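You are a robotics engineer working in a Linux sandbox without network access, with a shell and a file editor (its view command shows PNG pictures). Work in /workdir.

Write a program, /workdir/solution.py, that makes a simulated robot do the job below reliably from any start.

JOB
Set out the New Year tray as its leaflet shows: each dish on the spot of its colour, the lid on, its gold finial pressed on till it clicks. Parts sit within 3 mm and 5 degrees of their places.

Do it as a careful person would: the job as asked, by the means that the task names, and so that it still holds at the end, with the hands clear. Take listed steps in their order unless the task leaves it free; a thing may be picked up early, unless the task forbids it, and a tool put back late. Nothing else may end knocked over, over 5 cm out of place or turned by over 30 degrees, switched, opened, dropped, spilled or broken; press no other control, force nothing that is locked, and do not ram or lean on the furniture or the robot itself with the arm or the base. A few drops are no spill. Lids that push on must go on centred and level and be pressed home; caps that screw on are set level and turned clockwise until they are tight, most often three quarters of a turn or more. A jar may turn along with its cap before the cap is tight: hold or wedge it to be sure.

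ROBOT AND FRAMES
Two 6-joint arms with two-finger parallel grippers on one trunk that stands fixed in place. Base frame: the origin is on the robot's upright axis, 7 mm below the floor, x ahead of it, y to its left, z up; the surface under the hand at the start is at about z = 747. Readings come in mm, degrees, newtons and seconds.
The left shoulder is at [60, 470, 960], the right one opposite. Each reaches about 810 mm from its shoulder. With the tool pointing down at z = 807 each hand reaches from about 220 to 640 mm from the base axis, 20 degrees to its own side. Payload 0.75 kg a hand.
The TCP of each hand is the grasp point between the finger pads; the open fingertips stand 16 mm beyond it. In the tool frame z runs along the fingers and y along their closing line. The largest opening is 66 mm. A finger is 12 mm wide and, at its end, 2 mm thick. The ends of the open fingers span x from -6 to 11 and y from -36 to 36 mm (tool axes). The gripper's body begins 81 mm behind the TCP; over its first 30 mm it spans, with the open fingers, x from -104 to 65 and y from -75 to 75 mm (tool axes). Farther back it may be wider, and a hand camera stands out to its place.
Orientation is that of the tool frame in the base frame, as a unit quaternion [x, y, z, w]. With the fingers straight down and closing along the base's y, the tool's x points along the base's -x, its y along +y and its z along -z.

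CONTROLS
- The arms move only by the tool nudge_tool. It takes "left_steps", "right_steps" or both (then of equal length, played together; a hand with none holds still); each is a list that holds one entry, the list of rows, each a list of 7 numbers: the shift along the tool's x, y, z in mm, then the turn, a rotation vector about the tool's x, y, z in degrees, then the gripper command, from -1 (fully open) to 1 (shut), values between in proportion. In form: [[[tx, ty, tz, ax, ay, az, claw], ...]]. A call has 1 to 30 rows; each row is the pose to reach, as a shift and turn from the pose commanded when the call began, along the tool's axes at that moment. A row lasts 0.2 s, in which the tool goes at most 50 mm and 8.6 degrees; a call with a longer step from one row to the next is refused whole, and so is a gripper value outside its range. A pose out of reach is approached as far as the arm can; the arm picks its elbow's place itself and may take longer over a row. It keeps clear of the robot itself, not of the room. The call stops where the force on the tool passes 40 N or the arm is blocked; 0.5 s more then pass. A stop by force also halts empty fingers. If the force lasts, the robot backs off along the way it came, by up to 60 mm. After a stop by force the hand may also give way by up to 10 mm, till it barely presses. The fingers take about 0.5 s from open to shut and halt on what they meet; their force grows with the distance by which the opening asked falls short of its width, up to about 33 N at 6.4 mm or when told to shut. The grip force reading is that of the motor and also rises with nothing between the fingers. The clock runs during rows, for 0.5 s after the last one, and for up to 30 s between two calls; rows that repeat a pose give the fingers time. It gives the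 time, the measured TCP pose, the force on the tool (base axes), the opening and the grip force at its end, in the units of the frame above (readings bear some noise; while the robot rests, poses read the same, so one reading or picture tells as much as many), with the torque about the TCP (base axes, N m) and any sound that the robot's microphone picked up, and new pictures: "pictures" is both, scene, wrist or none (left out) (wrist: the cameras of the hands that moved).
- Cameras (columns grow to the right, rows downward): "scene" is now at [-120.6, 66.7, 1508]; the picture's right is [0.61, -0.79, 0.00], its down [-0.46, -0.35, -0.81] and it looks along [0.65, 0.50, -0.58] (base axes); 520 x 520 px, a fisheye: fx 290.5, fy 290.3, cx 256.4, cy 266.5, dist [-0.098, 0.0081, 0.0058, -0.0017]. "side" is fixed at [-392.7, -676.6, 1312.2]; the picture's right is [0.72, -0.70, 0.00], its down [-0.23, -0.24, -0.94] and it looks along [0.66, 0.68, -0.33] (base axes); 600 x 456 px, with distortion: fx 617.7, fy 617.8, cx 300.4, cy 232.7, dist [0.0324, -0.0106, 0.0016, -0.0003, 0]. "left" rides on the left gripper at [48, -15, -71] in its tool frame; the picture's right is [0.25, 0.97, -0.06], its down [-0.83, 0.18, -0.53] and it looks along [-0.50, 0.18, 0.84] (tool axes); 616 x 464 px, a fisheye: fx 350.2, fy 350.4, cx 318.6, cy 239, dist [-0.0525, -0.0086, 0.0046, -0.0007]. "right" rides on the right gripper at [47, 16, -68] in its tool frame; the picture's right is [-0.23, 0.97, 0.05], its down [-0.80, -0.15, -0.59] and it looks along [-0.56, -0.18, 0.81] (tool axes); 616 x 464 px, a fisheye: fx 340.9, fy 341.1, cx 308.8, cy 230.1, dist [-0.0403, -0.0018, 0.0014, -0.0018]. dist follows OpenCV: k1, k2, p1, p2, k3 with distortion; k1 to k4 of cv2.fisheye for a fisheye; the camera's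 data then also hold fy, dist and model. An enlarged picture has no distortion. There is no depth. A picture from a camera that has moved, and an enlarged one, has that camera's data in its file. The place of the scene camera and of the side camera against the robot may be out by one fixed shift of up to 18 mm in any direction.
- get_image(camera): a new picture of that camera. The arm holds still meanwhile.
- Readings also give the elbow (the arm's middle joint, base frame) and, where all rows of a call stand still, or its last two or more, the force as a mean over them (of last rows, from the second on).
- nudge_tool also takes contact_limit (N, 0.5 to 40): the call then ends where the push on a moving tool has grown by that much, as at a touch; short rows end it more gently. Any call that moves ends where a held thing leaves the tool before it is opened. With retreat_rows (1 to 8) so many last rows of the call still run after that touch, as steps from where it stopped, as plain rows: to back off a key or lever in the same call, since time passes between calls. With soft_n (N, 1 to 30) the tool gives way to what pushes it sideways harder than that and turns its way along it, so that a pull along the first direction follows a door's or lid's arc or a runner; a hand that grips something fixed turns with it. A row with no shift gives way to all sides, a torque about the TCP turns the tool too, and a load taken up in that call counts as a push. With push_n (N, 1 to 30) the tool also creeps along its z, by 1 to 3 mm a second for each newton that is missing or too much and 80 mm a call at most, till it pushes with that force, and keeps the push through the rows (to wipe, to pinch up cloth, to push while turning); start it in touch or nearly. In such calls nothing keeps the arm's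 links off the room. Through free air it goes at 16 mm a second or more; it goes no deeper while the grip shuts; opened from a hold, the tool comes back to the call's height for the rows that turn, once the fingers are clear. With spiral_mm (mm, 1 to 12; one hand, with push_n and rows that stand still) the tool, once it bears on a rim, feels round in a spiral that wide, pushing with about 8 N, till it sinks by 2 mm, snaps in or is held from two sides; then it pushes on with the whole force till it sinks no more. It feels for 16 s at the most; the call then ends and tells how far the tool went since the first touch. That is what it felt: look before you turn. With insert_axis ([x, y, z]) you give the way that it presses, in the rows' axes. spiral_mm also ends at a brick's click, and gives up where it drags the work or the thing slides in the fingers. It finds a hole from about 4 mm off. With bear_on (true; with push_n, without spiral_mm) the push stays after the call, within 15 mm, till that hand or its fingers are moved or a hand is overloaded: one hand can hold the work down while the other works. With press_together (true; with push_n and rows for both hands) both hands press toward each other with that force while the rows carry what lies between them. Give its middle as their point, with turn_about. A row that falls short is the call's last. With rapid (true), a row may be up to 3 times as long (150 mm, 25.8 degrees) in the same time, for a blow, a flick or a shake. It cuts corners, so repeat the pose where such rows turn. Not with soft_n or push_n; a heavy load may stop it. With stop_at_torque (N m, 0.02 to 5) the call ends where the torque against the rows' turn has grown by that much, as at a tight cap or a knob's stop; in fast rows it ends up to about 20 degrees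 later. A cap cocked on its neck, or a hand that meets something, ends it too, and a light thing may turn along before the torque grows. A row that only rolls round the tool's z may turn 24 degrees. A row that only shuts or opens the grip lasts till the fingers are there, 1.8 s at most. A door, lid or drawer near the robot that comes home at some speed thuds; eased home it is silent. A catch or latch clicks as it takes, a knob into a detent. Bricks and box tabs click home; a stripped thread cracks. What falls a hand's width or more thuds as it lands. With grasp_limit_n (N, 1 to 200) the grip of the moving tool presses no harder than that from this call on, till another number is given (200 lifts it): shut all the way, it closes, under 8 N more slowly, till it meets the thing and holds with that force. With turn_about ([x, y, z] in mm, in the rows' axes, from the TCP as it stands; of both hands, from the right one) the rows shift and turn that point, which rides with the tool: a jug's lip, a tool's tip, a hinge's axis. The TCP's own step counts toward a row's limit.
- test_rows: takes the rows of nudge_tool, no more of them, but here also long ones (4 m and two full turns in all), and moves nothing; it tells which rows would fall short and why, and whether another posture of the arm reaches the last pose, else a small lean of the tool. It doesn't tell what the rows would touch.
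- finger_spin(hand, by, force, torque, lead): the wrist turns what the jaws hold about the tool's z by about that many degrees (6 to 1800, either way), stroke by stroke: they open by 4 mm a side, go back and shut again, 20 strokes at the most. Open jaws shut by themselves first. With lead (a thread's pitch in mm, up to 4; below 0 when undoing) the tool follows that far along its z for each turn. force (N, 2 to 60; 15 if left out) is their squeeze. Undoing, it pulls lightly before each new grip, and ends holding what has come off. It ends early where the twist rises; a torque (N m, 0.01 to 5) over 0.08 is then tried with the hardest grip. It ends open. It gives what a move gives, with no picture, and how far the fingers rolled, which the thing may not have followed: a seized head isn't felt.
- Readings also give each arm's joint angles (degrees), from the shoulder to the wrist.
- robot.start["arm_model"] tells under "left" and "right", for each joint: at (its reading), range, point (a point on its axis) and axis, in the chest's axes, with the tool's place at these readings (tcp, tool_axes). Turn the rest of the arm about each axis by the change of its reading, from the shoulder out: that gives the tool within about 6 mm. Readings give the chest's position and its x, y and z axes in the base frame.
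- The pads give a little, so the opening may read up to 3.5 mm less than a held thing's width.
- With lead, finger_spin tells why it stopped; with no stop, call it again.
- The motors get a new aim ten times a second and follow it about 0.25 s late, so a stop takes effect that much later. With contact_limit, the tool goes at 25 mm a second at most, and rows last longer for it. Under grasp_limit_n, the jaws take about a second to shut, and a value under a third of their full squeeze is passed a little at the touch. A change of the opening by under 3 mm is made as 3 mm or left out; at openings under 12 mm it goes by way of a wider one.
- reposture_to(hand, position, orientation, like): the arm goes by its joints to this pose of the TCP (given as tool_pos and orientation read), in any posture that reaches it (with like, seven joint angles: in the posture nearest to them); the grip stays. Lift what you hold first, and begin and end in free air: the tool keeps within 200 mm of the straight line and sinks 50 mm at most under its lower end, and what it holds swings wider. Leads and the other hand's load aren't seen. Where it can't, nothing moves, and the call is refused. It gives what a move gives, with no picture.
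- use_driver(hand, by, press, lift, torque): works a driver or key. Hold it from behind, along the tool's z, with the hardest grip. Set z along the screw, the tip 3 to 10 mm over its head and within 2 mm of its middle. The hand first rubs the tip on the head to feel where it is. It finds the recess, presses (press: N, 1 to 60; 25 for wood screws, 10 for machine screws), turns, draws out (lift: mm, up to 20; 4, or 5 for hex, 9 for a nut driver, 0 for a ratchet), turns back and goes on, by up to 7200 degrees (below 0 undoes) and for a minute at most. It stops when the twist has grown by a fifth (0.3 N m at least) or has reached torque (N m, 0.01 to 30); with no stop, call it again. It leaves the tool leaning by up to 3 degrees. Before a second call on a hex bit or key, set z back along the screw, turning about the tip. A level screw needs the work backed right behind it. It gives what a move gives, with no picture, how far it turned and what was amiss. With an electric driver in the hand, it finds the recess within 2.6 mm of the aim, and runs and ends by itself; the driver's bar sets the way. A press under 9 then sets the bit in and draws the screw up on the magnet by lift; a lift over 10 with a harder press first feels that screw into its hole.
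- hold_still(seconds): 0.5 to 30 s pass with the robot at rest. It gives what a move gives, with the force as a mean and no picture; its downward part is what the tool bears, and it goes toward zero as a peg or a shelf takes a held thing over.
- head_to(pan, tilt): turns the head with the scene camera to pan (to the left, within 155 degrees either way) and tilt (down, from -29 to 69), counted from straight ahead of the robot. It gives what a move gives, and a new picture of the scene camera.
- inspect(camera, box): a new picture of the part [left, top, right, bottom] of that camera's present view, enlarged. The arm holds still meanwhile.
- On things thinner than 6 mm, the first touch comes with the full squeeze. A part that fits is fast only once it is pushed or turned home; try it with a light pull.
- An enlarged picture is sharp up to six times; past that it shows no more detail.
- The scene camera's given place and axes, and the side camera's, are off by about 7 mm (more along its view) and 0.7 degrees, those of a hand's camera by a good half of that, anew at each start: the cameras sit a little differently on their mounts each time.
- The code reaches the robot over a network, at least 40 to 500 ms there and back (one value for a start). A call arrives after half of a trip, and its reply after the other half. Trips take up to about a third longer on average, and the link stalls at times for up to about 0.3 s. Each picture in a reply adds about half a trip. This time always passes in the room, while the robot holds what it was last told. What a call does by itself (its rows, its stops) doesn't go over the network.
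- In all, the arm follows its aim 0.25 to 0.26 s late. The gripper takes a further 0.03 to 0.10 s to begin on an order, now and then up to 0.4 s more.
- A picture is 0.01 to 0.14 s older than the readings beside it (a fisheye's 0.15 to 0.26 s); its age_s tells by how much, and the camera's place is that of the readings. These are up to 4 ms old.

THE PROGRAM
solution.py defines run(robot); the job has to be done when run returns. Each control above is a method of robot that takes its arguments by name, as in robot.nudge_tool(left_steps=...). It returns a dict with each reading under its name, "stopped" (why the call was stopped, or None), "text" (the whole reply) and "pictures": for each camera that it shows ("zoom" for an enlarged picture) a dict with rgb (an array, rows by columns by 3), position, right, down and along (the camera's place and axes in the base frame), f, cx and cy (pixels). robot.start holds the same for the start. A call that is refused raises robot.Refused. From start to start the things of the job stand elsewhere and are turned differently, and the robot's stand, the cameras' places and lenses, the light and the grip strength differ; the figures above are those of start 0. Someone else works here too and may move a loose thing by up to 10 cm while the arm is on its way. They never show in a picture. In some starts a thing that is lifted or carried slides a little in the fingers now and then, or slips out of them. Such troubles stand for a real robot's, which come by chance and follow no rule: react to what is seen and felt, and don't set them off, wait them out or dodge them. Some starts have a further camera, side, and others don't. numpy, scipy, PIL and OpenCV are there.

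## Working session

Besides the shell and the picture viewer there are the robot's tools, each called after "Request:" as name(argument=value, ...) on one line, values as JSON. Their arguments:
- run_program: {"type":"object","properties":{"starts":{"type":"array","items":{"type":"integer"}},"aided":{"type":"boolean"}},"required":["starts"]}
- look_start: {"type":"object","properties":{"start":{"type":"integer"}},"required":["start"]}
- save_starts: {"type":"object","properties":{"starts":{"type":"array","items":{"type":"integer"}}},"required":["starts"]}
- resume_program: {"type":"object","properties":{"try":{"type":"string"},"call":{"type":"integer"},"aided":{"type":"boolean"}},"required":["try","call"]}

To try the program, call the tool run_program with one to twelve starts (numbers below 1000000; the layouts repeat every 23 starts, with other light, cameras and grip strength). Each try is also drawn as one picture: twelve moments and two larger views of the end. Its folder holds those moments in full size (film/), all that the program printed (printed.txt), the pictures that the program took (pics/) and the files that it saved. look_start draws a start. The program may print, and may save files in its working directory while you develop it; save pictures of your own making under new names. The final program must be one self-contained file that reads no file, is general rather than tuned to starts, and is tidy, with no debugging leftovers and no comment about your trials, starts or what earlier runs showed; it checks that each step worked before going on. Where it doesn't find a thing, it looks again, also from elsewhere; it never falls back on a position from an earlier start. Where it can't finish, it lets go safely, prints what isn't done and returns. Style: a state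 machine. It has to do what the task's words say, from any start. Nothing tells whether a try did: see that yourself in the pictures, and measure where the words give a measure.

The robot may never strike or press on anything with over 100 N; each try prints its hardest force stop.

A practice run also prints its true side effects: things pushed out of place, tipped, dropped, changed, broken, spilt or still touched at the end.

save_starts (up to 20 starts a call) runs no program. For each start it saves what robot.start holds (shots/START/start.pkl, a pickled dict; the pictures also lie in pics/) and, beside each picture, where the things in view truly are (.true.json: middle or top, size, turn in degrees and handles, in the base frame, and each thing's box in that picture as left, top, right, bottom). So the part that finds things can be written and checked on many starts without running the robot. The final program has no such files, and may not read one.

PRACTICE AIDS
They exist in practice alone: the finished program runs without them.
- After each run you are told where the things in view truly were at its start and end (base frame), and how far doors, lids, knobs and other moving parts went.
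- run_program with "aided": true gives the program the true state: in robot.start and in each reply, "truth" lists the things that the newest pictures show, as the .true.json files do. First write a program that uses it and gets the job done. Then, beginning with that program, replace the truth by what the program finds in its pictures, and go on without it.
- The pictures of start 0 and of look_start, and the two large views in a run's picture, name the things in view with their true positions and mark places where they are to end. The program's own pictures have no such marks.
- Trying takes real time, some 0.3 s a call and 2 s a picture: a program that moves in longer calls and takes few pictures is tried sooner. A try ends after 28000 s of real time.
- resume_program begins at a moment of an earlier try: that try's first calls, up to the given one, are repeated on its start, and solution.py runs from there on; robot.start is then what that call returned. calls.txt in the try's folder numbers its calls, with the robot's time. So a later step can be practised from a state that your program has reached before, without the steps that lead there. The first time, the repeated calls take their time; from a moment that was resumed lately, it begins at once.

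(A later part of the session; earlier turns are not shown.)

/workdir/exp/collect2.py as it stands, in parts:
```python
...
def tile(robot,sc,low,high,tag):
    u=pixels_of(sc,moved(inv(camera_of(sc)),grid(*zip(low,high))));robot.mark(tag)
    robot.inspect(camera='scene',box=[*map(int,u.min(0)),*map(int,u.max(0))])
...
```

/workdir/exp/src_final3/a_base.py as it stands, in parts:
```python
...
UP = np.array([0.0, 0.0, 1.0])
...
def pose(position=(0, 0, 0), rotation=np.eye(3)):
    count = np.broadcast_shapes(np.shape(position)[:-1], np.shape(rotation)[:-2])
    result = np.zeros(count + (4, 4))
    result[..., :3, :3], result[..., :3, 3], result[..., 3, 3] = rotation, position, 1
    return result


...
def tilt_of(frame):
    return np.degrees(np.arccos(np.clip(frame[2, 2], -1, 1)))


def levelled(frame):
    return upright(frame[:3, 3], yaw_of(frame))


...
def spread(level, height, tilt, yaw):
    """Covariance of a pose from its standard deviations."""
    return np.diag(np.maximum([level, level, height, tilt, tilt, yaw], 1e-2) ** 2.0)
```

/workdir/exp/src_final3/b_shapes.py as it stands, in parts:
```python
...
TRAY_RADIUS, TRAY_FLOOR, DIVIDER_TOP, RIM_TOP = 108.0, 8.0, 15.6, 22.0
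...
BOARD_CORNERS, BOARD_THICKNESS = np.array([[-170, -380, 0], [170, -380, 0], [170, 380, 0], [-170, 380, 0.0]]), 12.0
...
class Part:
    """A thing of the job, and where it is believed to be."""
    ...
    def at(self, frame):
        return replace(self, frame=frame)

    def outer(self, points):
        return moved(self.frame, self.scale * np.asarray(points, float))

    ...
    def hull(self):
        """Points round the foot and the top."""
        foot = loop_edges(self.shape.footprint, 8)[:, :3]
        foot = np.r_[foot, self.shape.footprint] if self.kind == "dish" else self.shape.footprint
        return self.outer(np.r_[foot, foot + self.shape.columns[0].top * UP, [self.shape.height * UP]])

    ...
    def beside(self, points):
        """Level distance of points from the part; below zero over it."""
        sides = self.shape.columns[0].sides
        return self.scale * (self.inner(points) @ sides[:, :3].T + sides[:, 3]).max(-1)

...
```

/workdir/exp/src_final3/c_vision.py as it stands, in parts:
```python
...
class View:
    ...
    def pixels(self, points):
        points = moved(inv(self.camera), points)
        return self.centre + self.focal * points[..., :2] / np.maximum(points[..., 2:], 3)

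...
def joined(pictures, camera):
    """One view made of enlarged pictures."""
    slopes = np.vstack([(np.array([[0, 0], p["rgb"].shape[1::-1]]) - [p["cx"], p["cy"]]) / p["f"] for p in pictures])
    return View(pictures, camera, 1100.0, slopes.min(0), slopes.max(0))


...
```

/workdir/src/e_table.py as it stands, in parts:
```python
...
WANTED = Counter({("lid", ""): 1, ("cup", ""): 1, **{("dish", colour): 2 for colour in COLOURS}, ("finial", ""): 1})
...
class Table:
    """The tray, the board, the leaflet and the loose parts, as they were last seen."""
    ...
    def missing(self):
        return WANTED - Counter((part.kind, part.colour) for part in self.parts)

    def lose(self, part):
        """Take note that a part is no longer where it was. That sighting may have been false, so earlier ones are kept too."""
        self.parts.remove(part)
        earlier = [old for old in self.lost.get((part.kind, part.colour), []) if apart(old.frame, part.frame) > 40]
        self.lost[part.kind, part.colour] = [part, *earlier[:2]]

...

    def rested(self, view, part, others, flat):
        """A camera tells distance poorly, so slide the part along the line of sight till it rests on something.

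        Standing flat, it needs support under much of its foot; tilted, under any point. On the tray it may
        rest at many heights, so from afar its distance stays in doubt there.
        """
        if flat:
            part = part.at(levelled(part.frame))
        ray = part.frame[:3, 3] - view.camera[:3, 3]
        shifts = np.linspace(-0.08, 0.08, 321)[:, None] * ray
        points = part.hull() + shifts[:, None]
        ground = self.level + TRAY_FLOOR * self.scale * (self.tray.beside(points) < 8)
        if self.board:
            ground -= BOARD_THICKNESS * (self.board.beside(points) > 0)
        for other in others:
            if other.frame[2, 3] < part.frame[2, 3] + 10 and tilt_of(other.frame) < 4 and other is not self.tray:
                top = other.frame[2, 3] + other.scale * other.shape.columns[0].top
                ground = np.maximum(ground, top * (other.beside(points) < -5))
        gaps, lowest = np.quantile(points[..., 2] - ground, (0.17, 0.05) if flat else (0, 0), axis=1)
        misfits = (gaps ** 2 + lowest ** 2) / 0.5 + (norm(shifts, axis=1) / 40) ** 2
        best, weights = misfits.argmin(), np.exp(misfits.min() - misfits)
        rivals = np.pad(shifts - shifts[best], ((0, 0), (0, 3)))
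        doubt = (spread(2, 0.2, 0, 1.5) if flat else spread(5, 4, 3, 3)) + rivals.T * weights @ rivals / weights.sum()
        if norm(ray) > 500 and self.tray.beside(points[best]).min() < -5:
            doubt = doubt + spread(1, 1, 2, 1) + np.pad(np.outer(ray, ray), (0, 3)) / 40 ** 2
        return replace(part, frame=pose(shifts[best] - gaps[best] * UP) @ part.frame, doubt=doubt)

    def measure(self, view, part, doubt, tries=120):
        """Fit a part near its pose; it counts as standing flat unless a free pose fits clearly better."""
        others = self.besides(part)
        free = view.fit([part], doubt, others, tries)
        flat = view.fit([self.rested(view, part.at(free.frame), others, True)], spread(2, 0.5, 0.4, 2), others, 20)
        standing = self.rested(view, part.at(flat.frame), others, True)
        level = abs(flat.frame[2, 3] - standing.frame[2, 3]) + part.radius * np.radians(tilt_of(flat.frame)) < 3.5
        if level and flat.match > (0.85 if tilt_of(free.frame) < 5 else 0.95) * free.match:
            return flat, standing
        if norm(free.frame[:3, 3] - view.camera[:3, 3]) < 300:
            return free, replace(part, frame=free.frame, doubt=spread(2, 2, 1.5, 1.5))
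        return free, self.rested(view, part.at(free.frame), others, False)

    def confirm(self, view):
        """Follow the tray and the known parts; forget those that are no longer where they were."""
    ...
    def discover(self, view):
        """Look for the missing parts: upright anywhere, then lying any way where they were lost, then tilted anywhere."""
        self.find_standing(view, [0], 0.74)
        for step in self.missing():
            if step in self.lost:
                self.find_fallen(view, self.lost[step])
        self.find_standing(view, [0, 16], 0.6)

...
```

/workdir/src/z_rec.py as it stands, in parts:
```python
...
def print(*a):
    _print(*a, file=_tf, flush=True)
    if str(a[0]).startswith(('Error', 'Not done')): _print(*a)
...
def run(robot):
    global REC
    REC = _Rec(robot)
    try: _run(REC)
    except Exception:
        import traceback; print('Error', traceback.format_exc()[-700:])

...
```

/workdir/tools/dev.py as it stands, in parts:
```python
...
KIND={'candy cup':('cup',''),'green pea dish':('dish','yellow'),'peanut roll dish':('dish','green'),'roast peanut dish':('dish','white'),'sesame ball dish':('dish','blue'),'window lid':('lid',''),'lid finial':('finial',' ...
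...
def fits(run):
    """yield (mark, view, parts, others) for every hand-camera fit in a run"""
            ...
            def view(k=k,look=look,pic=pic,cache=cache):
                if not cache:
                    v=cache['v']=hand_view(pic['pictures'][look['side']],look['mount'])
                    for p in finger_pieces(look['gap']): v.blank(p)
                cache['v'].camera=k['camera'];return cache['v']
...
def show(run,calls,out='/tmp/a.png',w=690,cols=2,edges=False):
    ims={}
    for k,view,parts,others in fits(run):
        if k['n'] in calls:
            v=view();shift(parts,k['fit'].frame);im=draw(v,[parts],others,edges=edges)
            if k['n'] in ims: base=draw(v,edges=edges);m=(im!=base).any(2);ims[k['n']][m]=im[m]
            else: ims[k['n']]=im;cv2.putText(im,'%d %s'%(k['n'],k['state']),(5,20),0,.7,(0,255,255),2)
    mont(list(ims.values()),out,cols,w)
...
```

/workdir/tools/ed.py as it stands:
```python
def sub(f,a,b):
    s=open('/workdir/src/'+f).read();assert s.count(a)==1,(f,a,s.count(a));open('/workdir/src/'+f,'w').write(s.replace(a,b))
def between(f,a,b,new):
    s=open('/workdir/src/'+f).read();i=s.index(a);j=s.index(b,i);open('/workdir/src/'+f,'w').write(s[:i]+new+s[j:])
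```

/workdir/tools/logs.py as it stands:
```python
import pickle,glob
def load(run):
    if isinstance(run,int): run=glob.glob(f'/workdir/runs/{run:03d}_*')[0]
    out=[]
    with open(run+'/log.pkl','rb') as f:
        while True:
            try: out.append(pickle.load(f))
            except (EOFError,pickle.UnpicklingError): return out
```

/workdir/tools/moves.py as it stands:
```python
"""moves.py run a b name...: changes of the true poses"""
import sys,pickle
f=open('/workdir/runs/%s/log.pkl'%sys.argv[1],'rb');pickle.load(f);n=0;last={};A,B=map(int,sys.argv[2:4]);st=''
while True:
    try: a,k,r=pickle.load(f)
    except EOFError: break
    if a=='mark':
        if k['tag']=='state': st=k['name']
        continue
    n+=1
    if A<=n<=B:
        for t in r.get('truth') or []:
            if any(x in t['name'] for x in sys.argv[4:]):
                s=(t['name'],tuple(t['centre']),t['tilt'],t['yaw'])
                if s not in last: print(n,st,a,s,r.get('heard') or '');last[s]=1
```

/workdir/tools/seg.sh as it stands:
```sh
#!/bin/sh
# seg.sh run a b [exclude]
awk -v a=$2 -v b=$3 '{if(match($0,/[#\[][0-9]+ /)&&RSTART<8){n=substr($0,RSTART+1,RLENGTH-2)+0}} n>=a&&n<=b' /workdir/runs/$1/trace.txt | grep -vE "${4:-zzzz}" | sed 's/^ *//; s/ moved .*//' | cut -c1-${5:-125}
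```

View /workdir/runs/055_start4008/film.png

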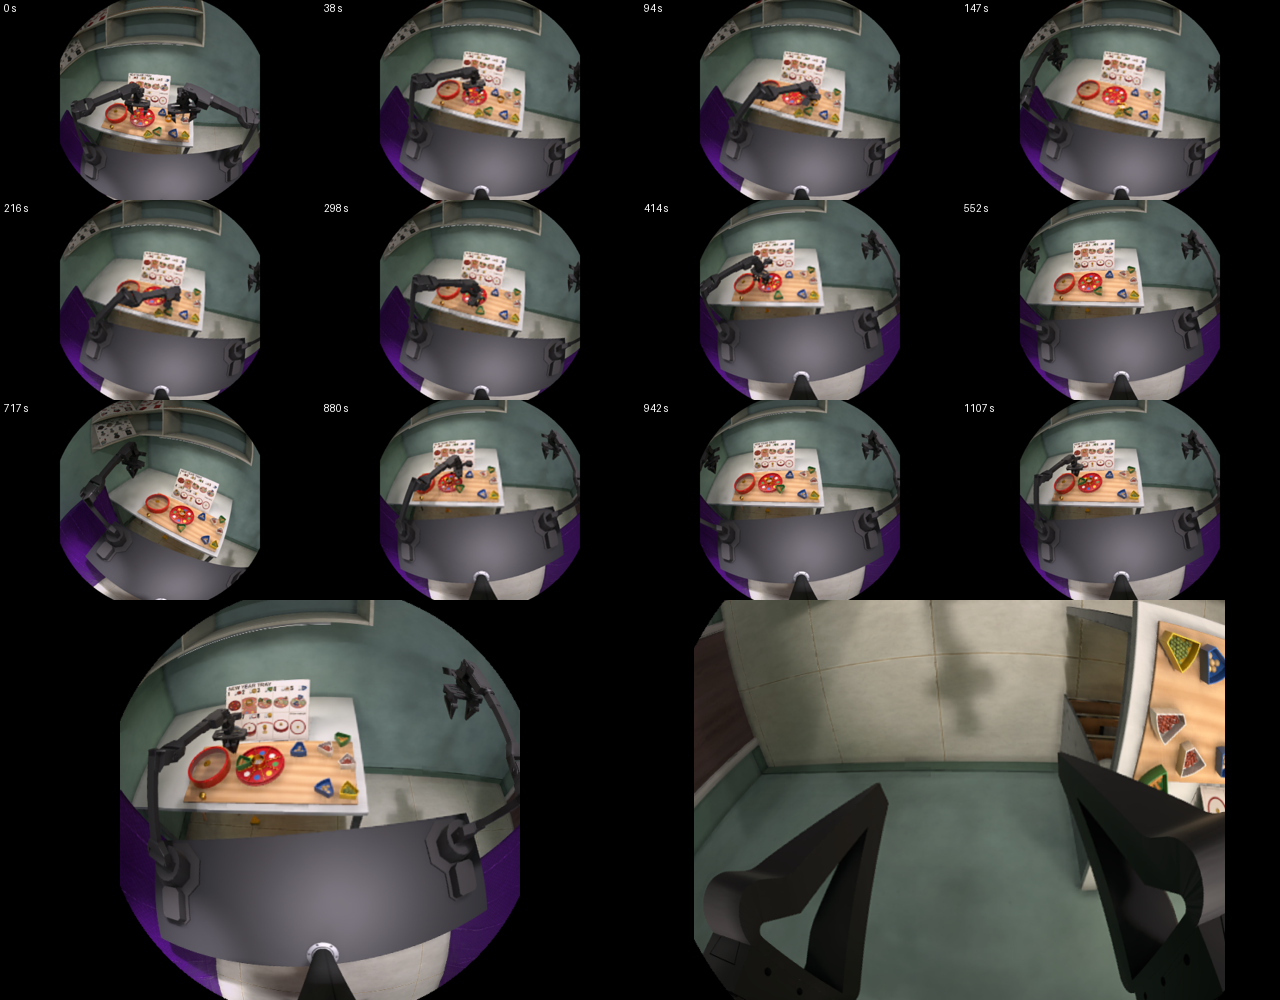

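```bash
cd /workdir && export OMP_NUM_THREADS=1; python tools/moves.py 055_start4002 158 500 'cup' 'sesame' | tail -4; tools/seg.sh 055_start4002 200 380 'lost blue|trace blue|was missing \{\(.dish., .blue.\): 1\} |settle|OFF|held' 130 | grep -vE "^#[0-9]+ (recover|choose|survey|search|approach)"; python - <<'E'
exec(open('/workdir/tools/dev.py').read())
f=open('runs/055_start4002/log.pkl','rb');L=[];n=0;P=[];ims=[]
while n<300:
    x=pickle.load(f);a,k,r=x
    if a!='mark': n+=1
    if a=='inspect': P=P[-5:]+[r['pictures']['zoom']];continue
    L.append(x)
    if a=='mark' and k['tag']=='overview' and 160<k['n']<175:
        v=joined(P,k['camera']);c=np.int32(v.pixels(np.array([455,112,800.])));cv2.imwrite('/tmp/h.png',cv2.resize(np.uint8(np.clip(v.rgb[c[1]-80:c[1]+80,c[0]-121:c[0]+121,::-1],0,255)),(600,396)))
C=[k['n'] for k,*_ in fits(L) if k['n']>195]
show(L,C,'/workdir/exp/m1.png',600);im=cv2.imread('/workdir/exp/m1.png');im[-396:,-600:]=cv2.imread('/tmp/h.png');cv2.imwrite('/workdir/exp/m1.png',im)
E
```

```text
163 carry nudge_tool ('candy cup', (459.0, 121.0, 813.0), 0, -132.0) 
164 carry nudge_tool ('candy cup', (454.0, 121.0, 814.0), 10, -131.0) 
164 carry nudge_tool ('sesame ball dish', (468.0, 125.0, 777.0), 0, -28.0) 
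165 survey nudge_tool ('candy cup', (449.0, 120.0, 813.0), 0, -131.0) 
MOVE cup by left from [477.6 117.7 782.0] to [462.8 328.1 762.0] placing True lean 13 site [24.5 15.4 26.6]
#205 sight cup ok m0.87 n92 sur [-17.9 -9.2 14.3 -9.4 40.7 -7.2]
Setback in approach: the cup has been moved
MOVE cup by left from [474.7 114.0 753.6] to [462.6 327.9 762.0] placing True lean 0 site [14.5 25.1 25.7]
#248 sight cup ok m0.74 n136 sur [-33.4 -6.3 30.5 0.1 0.4 -0.0]
Setback in approach: the cup has been moved
#286 take_bearings
#289 sight tray ok m0.53 n2013 sur [12.7 16.1 13.6 3.7 -2.2 0.4]
#292 sight cup FAIL m0.44 n190 sur [-26.8 -3.0 4.7 2.2 -1.1 -0.0]
lost cup 474.6 113.3 771.7
Setback in approach: the cup is not where it was
trace cup -> [('474.7 114.3 771.5', 0, 0.71)]
discover: was missing {('cup', ''): 1, ('dish', 'blue'): 1} now {('dish', 'blue'): 1} [('cup', '474.7 114.3 753.6', 0)]
MOVE cup by left from [474.7 114.3 753.6] to [462.5 327.9 762.0] placing True lean 0 site [28.0 -7.5 25.7]
#333 sight cup ok m0.72 n72 sur [-42.7 -29.3 6.4 -1.0 0.2 0.0]
Setback in approach: the cup has been moved
lost cup 432.2 85.6 777.7
trace cup -> [('474.3 113.0 771.5', 0, 0.72)]
discover: was missing {('cup', ''): 1, ('dish', 'blue'): 1} now {('dish', 'blue'): 1} [('cup', '474.3 113.0 753.6', 0)]
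MOVE cup by left from [474.3 113.0 753.6] to [462.9 328.1 762.0] placing True lean 0 site [28.0 7.5 25.7]
#374 sight cup ok m0.80 n169 sur [-29.7 0.3 35.6 0.6 -1.0 -0.0]
Setback in approach: the cup has been moved
```

View /workdir/exp/m1.png

```text
read_image /workdir/exp/m1.png failed: ret.returncode=1, ret.stderr=b'convert: the picture is 1200x4345 pixels; each side may be at most 4096\n'
```

```bash
cd /workdir && python - <<'E'
import cv2,numpy as np
im=cv2.imread('exp/m1.png');cv2.imwrite('exp/m1.png',np.hstack([im[:395,:600],im[-395:,-600:]]))
E
```

```text
(no output)
```

View /workdir/exp/m1.png

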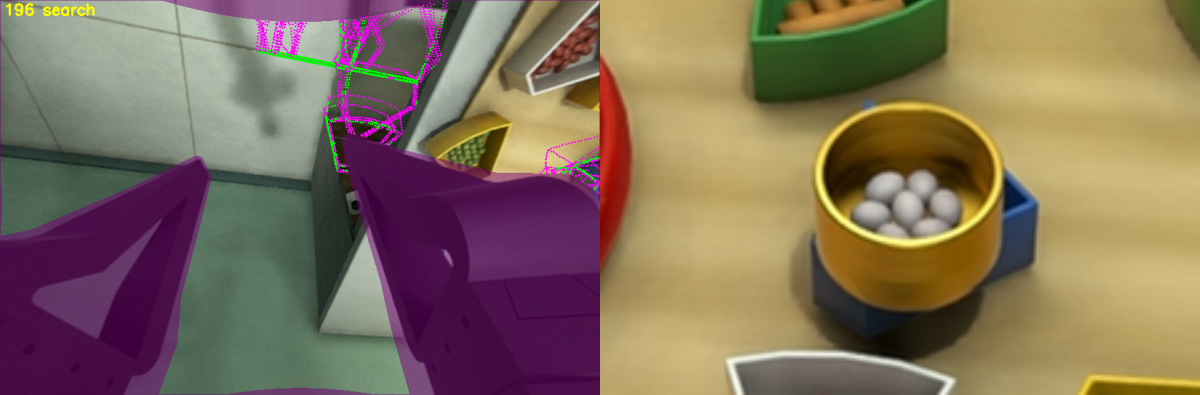

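```bash
cd /workdir && export OMP_NUM_THREADS=1 OPENBLAS_NUM_THREADS=1; python - <<'E'
exec(open('tools/ed.py').read())
between('e_table.py','    def rested(self','    def measure(','''    def ground(self, points, supports):
        """The height of what is under the points."""
        ground = self.level + TRAY_FLOOR * self.scale * (self.tray.beside(points) < 8)
        if self.board:
            ground -= BOARD_THICKNESS * (self.board.beside(points) > 0)
        for other in supports:
            if tilt_of(other.frame) < 4 and other is not self.tray:
                top = other.frame[2, 3] + other.scale * other.shape.columns[0].top
                ground = np.maximum(ground, top * (other.beside(points) < -5))
        return ground

    def supports(self, part, others):
        """The sets of things on which a part may rest. If another part is missing, that may be hidden under it."""
        below = [other for other in others if other.frame[2, 3] < part.frame[2, 3] + 10]
        vanished = [old for step in self.missing() for old in self.lost.get(step, []) if old.frame[2, 3] < self.level + 15]
        return [below] + [[*below, old] for old in vanished if len(others) < sum(WANTED.values())]

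    def rested(self, view, part, others, flat):
        """A camera tells distance poorly, so slide the part along the line of sight till it rests on something.

        Standing flat, it needs support under much of its foot; tilted, under any point. On the tray it may
        rest at many heights, so from afar its distance stays in doubt there.
        """
        if flat:
            part = part.at(levelled(part.frame))
        ray = part.frame[:3, 3] - view.camera[:3, 3]
        shifts = np.linspace(-0.08, 0.08, 321)[:, None] * ray
        points = part.hull() + shifts[:, None]
        heights = [points[..., 2] - self.ground(points, supports) for supports in self.supports(part, others)]
        gaps, lowest = np.quantile(np.vstack(heights), (0.17, 0.05) if flat else (0, 0), axis=1)
        shifts = np.tile(shifts, (len(heights), 1))
        misfits = (gaps ** 2 + lowest ** 2) / 0.5 + (norm(shifts, axis=1) / 40) ** 2
        best, weights = misfits.argmin(), np.exp(misfits.min() - misfits)
        rivals = np.pad(shifts - shifts[best], ((0, 0), (0, 3)))
        doubt = (spread(2, 0.2, 0, 1.5) if flat else spread(5, 4, 3, 3)) + rivals.T * weights @ rivals / weights.sum()
        if norm(ray) > 500 and self.tray.beside(part.hull() + shifts[best]).min() < -5:
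            doubt = doubt + spread(1, 1, 2, 1) + np.pad(np.outer(ray, ray), (0, 3)) / 40 ** 2
        return replace(part, frame=pose(shifts[best] - gaps[best] * UP) @ part.frame, doubt=doubt)

''')
E
cat > tools/afterdrop.py <<'E'
"""afterdrop.py run...: redo the first survey after each drop offline"""
exec(open('/workdir/tools/dev.py').read())
for d in sorted(sum((glob.glob('/workdir/runs/'+a+'*') for a in sys.argv[1:]),[])):
    f=open(d+'/log.pkl','rb');pickle.load(f);P=[];due=None;st=None;T={}
    while True:
        try: a,k,r=pickle.load(f)
        except EOFError: break
        if a=='nudge_tool': last=r;side=[x for x in k if x.endswith('steps')][0][:-6];T={}
        if a=='inspect': P=P[-5:]+[r['pictures']['zoom']];T.update({(t['name'],tuple(t['centre'])):t for t in r.get('truth') or []})
        if a!='mark': continue
        if k['tag']=='world': w=k
        if k['tag']=='state':
            if k['name']=='lift': took=np.array(last[side+'_tool_pos'])
            if k['name']=='recover' and st=='carry' and last[side+'_finger_gap']<.8: due=k['part'],np.array(last[side+'_tool_pos'])
            st=k['name']
        if k['tag']=='overview' and due:
            t=Table.__new__(Table);t.lost={};Q=lambda p:p and Part(*p)
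            t.tray,t.board,t.leaflet=Q(w['tray']),Q(w['board']),Q(w['leaflet']);t.parts=[Q(p) for p in w['parts']];t.spots,t.order,t.level,t.scale=w['spots'],w['order'],w['level'],t.tray.scale
            lost=min([p for p in t.parts if str(p)==due[0]],key=lambda p:norm(p.middle-took));lost.frame=pose(due[1]-45*UP);t.lose(lost);due=None
            v=joined(P,k['camera']);t.confirm(v);n0=len(t.parts);t0=time.time();t.discover(v)
            off=t.tray.outer([0,0,11])-[x for x in T.values() if x['name']=='new year tray'][0]['centre'];out=[]
            for p in t.parts[n0:]:
                C=[x for x in T.values() if KIND.get(x['name'])==(p.kind,p.colour)]
                x=min(C,key=lambda x:norm(x['centre']-p.middle),default=None)
                out.append('%s err %s tilt %d/%s dz %.0f'%(p,x and np.int32(p.middle-off-x['centre']),tilt_of(p.frame),x and x['tilt'],p.doubt[2,2]**.5))
            print(d[14:],k['n'],'; '.join(out),list(t.missing()),'%.0fs'%(time.time()-t0),flush=True)
E
python tools/afterdrop.py 055_start4002 054_start4002 > /tmp/o0 & python tools/afterdrop.py 054_start4009 055_start4009 >/tmp/o1; wait; cat /tmp/o0 /tmp/o1
```

```text
054_start4002 43 cup err [-2 -2  1] tilt 49/53 dz 4 [] 3s
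054_start4002 68 cup err [-2 -2  1] tilt 89/90 dz 4 [] 4s
054_start4002 89 cup err [-1  0  1] tilt 92/90 dz 4 [] 3s
054_start4002 152 cup err [-1  0  0] tilt 0/0 dz 0 [] 1s
055_start4002 45 cup err [-4  0  1] tilt 86/90 dz 4 [] 3s
055_start4002 149 cup err [-2 -1  1] tilt 42/42 dz 4 [] 4s
055_start4002 171 cup err [ 0 -2  0] tilt 0/0 dz 20 [('dish', 'blue')] 18s
054_start4009 45 cup err [ 27   3 -35] tilt 0/0 dz 0 [('dish', 'green')] 18s
054_start4009 111 cup err [-1  0  2] tilt 60/62 dz 4 [] 4s
054_start4009 138 cup err [ 0 -1  0] tilt 0/0 dz 0 [] 1s
054_start4009 159 green dish err [ 0 -1  0] tilt 0/0 dz 0; cup err [-1 -1  1] tilt 48/48 dz 4 [] 6s
055_start4009 47 blue dish err [0 0 0] tilt 0/0 dz 0; cup err [-1 -1  1] tilt 47/47 dz 4 [] 6s
055_start4009 96 cup err [1 0 0] tilt 0/0 dz 0 [] 1s
055_start4009 120 cup err [-1  0  1] tilt 50/50 dz 4 [] 4s
055_start4009 205 green dish err [ 0 -1  0] tilt 0/0 dz 0 [] 2s
055_start4009 225 green dish err [-1 -1  0] tilt 22/24 dz 18 [] 9s
055_start4009 248 green dish err [-1 -1  1] tilt 23/24 dz 18 [] 10s
055_start4009 271 green dish err [-1 -1  0] tilt 23/24 dz 18 [] 10s
```

```bash
cd /workdir && export OMP_NUM_THREADS=1 OPENBLAS_NUM_THREADS=1; grep -c "def supports" src/e_table.py; python - <<'E'
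exec(open('tools/ed.py').read())
sub('e_table.py','''        Standing flat, it needs support under much of its foot; tilted, under any point. On the tray it may
        rest at many heights, so from afar its distance stays in doubt there.
''','''        Standing flat, it needs support under much of its foot's edge or under its middle; tilted, under any
        point. On the tray it may rest at many heights, so from afar its distance stays in doubt there.
''')
sub('e_table.py','''        heights = [points[..., 2] - self.ground(points, supports) for supports in self.supports(part, others)]
        gaps, lowest = np.quantile(np.vstack(heights), (0.17, 0.05) if flat else (0, 0), axis=1)
        shifts = np.tile(shifts, (len(heights), 1))
''','''        heights = np.vstack([points[..., 2] - self.ground(points, supports) for supports in self.supports(part, others)])
        under_middle = heights[:, -1] - part.height if flat and part.kind != "lid" else np.inf
        gaps, lowest = np.minimum(np.quantile(heights, (0.17, 0.05) if flat else (0, 0), axis=1), under_middle)
        shifts = np.resize(shifts, (len(heights), 3))
''')
sub('b_shapes.py','"""Points round the foot and the top."""','"""Points round the foot and the top, and last the middle of the top."""')
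E
python tools/afterdrop.py 055_start4002 054_start4002 055_start4004 > /tmp/o0 & python tools/afterdrop.py 054_start4009 055_start4012 055_start4011 >/tmp/o1; wait; cat /tmp/o0 /tmp/o1 | sed 's/_start/ /'
```

```text
1
054 4002 43 cup err [-2 -2  1] tilt 49/53 dz 4 [] 4s
054 4002 68 cup err [-2 -2  1] tilt 89/90 dz 4 [] 4s
054 4002 89 cup err [-1  0  1] tilt 92/90 dz 4 [] 4s
054 4002 152 cup err [-1  0  0] tilt 0/0 dz 0 [] 1s
055 4002 45 cup err [-4  0  1] tilt 86/90 dz 4 [] 3s
055 4002 149 cup err [-2 -1  1] tilt 42/42 dz 4 [] 4s
055 4002 171 cup err [ 0 -2  0] tilt 0/0 dz 20 [('dish', 'blue')] 19s
055 4004 81 cup err [0 0 0] tilt 0/0 dz 0 [] 1s
055 4004 101 cup err [0 0 1] tilt 29/29 dz 18 [] 4s
055 4004 126 cup err [ 0 -1  0] tilt 0/0 dz 0 [] 1s
055 4004 187 green dish err [0 0 1] tilt 24/24 dz 19 [] 10s
055 4004 208 green dish err [ 5  2 -6] tilt 10/10 dz 18 [] 10s
055 4004 230 green dish err [ 5  3 -6] tilt 10/10 dz 18 [] 10s
055 4004 252 green dish err [ 13   2 -12] tilt 0/9 dz 18 [] 2s
055 4004 274 green dish err [ 5  1 -7] tilt 0/0 dz 18 [] 2s
054 4009 45 cup err [ 27   3 -35] tilt 0/0 dz 17 [('dish', 'green')] 18s
054 4009 111 cup err [-1  0  2] tilt 60/62 dz 4 [] 3s
054 4009 138 cup err [ 0 -1  0] tilt 0/0 dz 0 [] 1s
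054 4009 159 green dish err [ 0 -1  0] tilt 0/0 dz 0; cup err [-1 -1  1] tilt 48/48 dz 4 [] 6s
055 4011 71 cup err [ 0 -1  1] tilt 32/32 dz 18 [] 4s
055 4011 95 cup err [0 0 0] tilt 0/0 dz 0 [] 1s
055 4011 119 cup err [0 0 0] tilt 0/0 dz 0 [] 1s
055 4011 181 green dish err [0 0 0] tilt 0/0 dz 0 [] 2s
055 4011 203 green dish err [-1  0  0] tilt 24/24 dz 18 [] 10s
055 4011 228 green dish err [0 0 0] tilt 23/24 dz 18 [] 11s
055 4011 274 green dish err [0 0 0] tilt 0/0 dz 0 [] 2s
055 4012 113 cup err [-1 -1  0] tilt 26/26 dz 19 [] 4s
055 4012 137 cup err [-1  0  0] tilt 0/0 dz 0 [] 1s
055 4012 157 cup err [-1  0  0] tilt 0/0 dz 0 [] 1s
055 4012 217 green dish err [-1  0  0] tilt 0/0 dz 0 [] 2s
055 4012 237 green dish err [ 5  3 -6] tilt 10/10 dz 19 [] 9s
055 4012 260 green dish err [ 12   5 -14] tilt 0/0 dz 18 [] 2s
055 4012 282 green dish err [ 11   5 -14] tilt 0/0 dz 18 [] 2s
```

```bash
cd /workdir && ls && cat build.sh && wc -l src/*.py && cat tools/inject4.py && cat tools/drops.sh
```

```text
build.sh
exp
pics
runs
shots
solution.py
src
start0
tools
#!/bin/sh
cd /workdir; if [ "$1" = final ]; then cat src/[a-y]_*.py > solution.py; else cat src/[a-y]_*.py src/z_rec.py > solution.py; fi; python -c "import ast;ast.parse(open('solution.py').read())" && wc -l solution.py
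   124 src/a_base.py
   266 src/b_shapes.py
   325 src/c_vision.py
   311 src/d_arm.py
   302 src/e_table.py
   140 src/f_eyes.py
   237 src/g_plan.py
   469 src/h_job.py
    72 src/z_rec.py
  2246 total

# ======== dev: let parts go over a neighbour's edge, to practise the recovery
_rng = None; _dropped = Counter()
_carry = Job.carry
def carry(self):
    global _rng
    _rng = _rng or np.random.default_rng(int(10 * self.robot.start['left_tool_pos'][0]) + SEED)
    hand, part = self.hand, self.part
    if not self.placing or self.returning or _dropped[part.kind] >= DROPS.get(part.kind, 0): return _carry(self)
    part.frame = hand.tool @ inv(self.grip); others = self.table.besides(part); a, b = part.frame[:3, 3], self.goal[:3, 3]
    _home.setdefault(part.kind, a.copy())
    for _ in range(3000):
        p = _home[part.kind] + _rng.uniform(0.1, 1) * (b - _home[part.kind]) + _rng.normal(size=3) * [25, 25, 0]; p[2] = self.table.level
        F = upright(p, yaw_of(part.frame) + _rng.uniform(-30, 30))
        if 0 < min(o.beside(p) for o in others) < 22 and apart(F, part.frame) > 60 and hand.linkage.margin(hand.posture(raised(F, 45) @ self.grip)) > 12: break
    else: return _carry(self)
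    follow = hand.follow; self.placing, self.target = False, pose(12 * unit((p - a) * [1, 1, 0])) @ F
    def cut(path, free=True):
        P = np.array([(hand.linkage.tool(j) @ inv(self.grip))[:2, 3] for j in path]); left = norm(P - P[-1], axis=1)
        if left[0] < 45: return follow(path, free)
        _dropped[part.kind] += 1
        k = max(int((left > 24).sum()), 2); follow(path[:k], free)
        hand.opening = hand.gap + 8; follow(path[k:], free); hand.set_opening(0); self.setbacks = 0
        raise Setback('INJECTED drop of the %s' % self.part)
    hand.follow = cut
    try: return _carry(self)
    finally: del hand.follow
Job.carry = carry; _home = {}
_ch = Job.choose
def choose(self):
    if len(self.table.tray_group()) > STOP and all(_dropped[k] >= 1 for k in DROPS): _print('reached', dict(_dropped)); return None
    return _ch(self)
Job.choose = choose
#!/bin/sh
for d in /workdir/runs/$1_*; do echo "== ${d##*/}"; grep -E "^Setback|^Cannot|^Not done|^Done|^Error|discover: was missing \{\(|tip_over" $d/trace.txt | sed -E "s/^ *//; s/discover: was missing .* now //; s/Setback in carry: INJECTED drop of the/DROP/; s/the \w+ arm stopped.*held thing left.*/SLIP/; s/Setback in //" | cut -c1-90 | uniq -c | sed 's/^ *1 //; s/^ *//' | tr '\n' ';'; echo; done
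```

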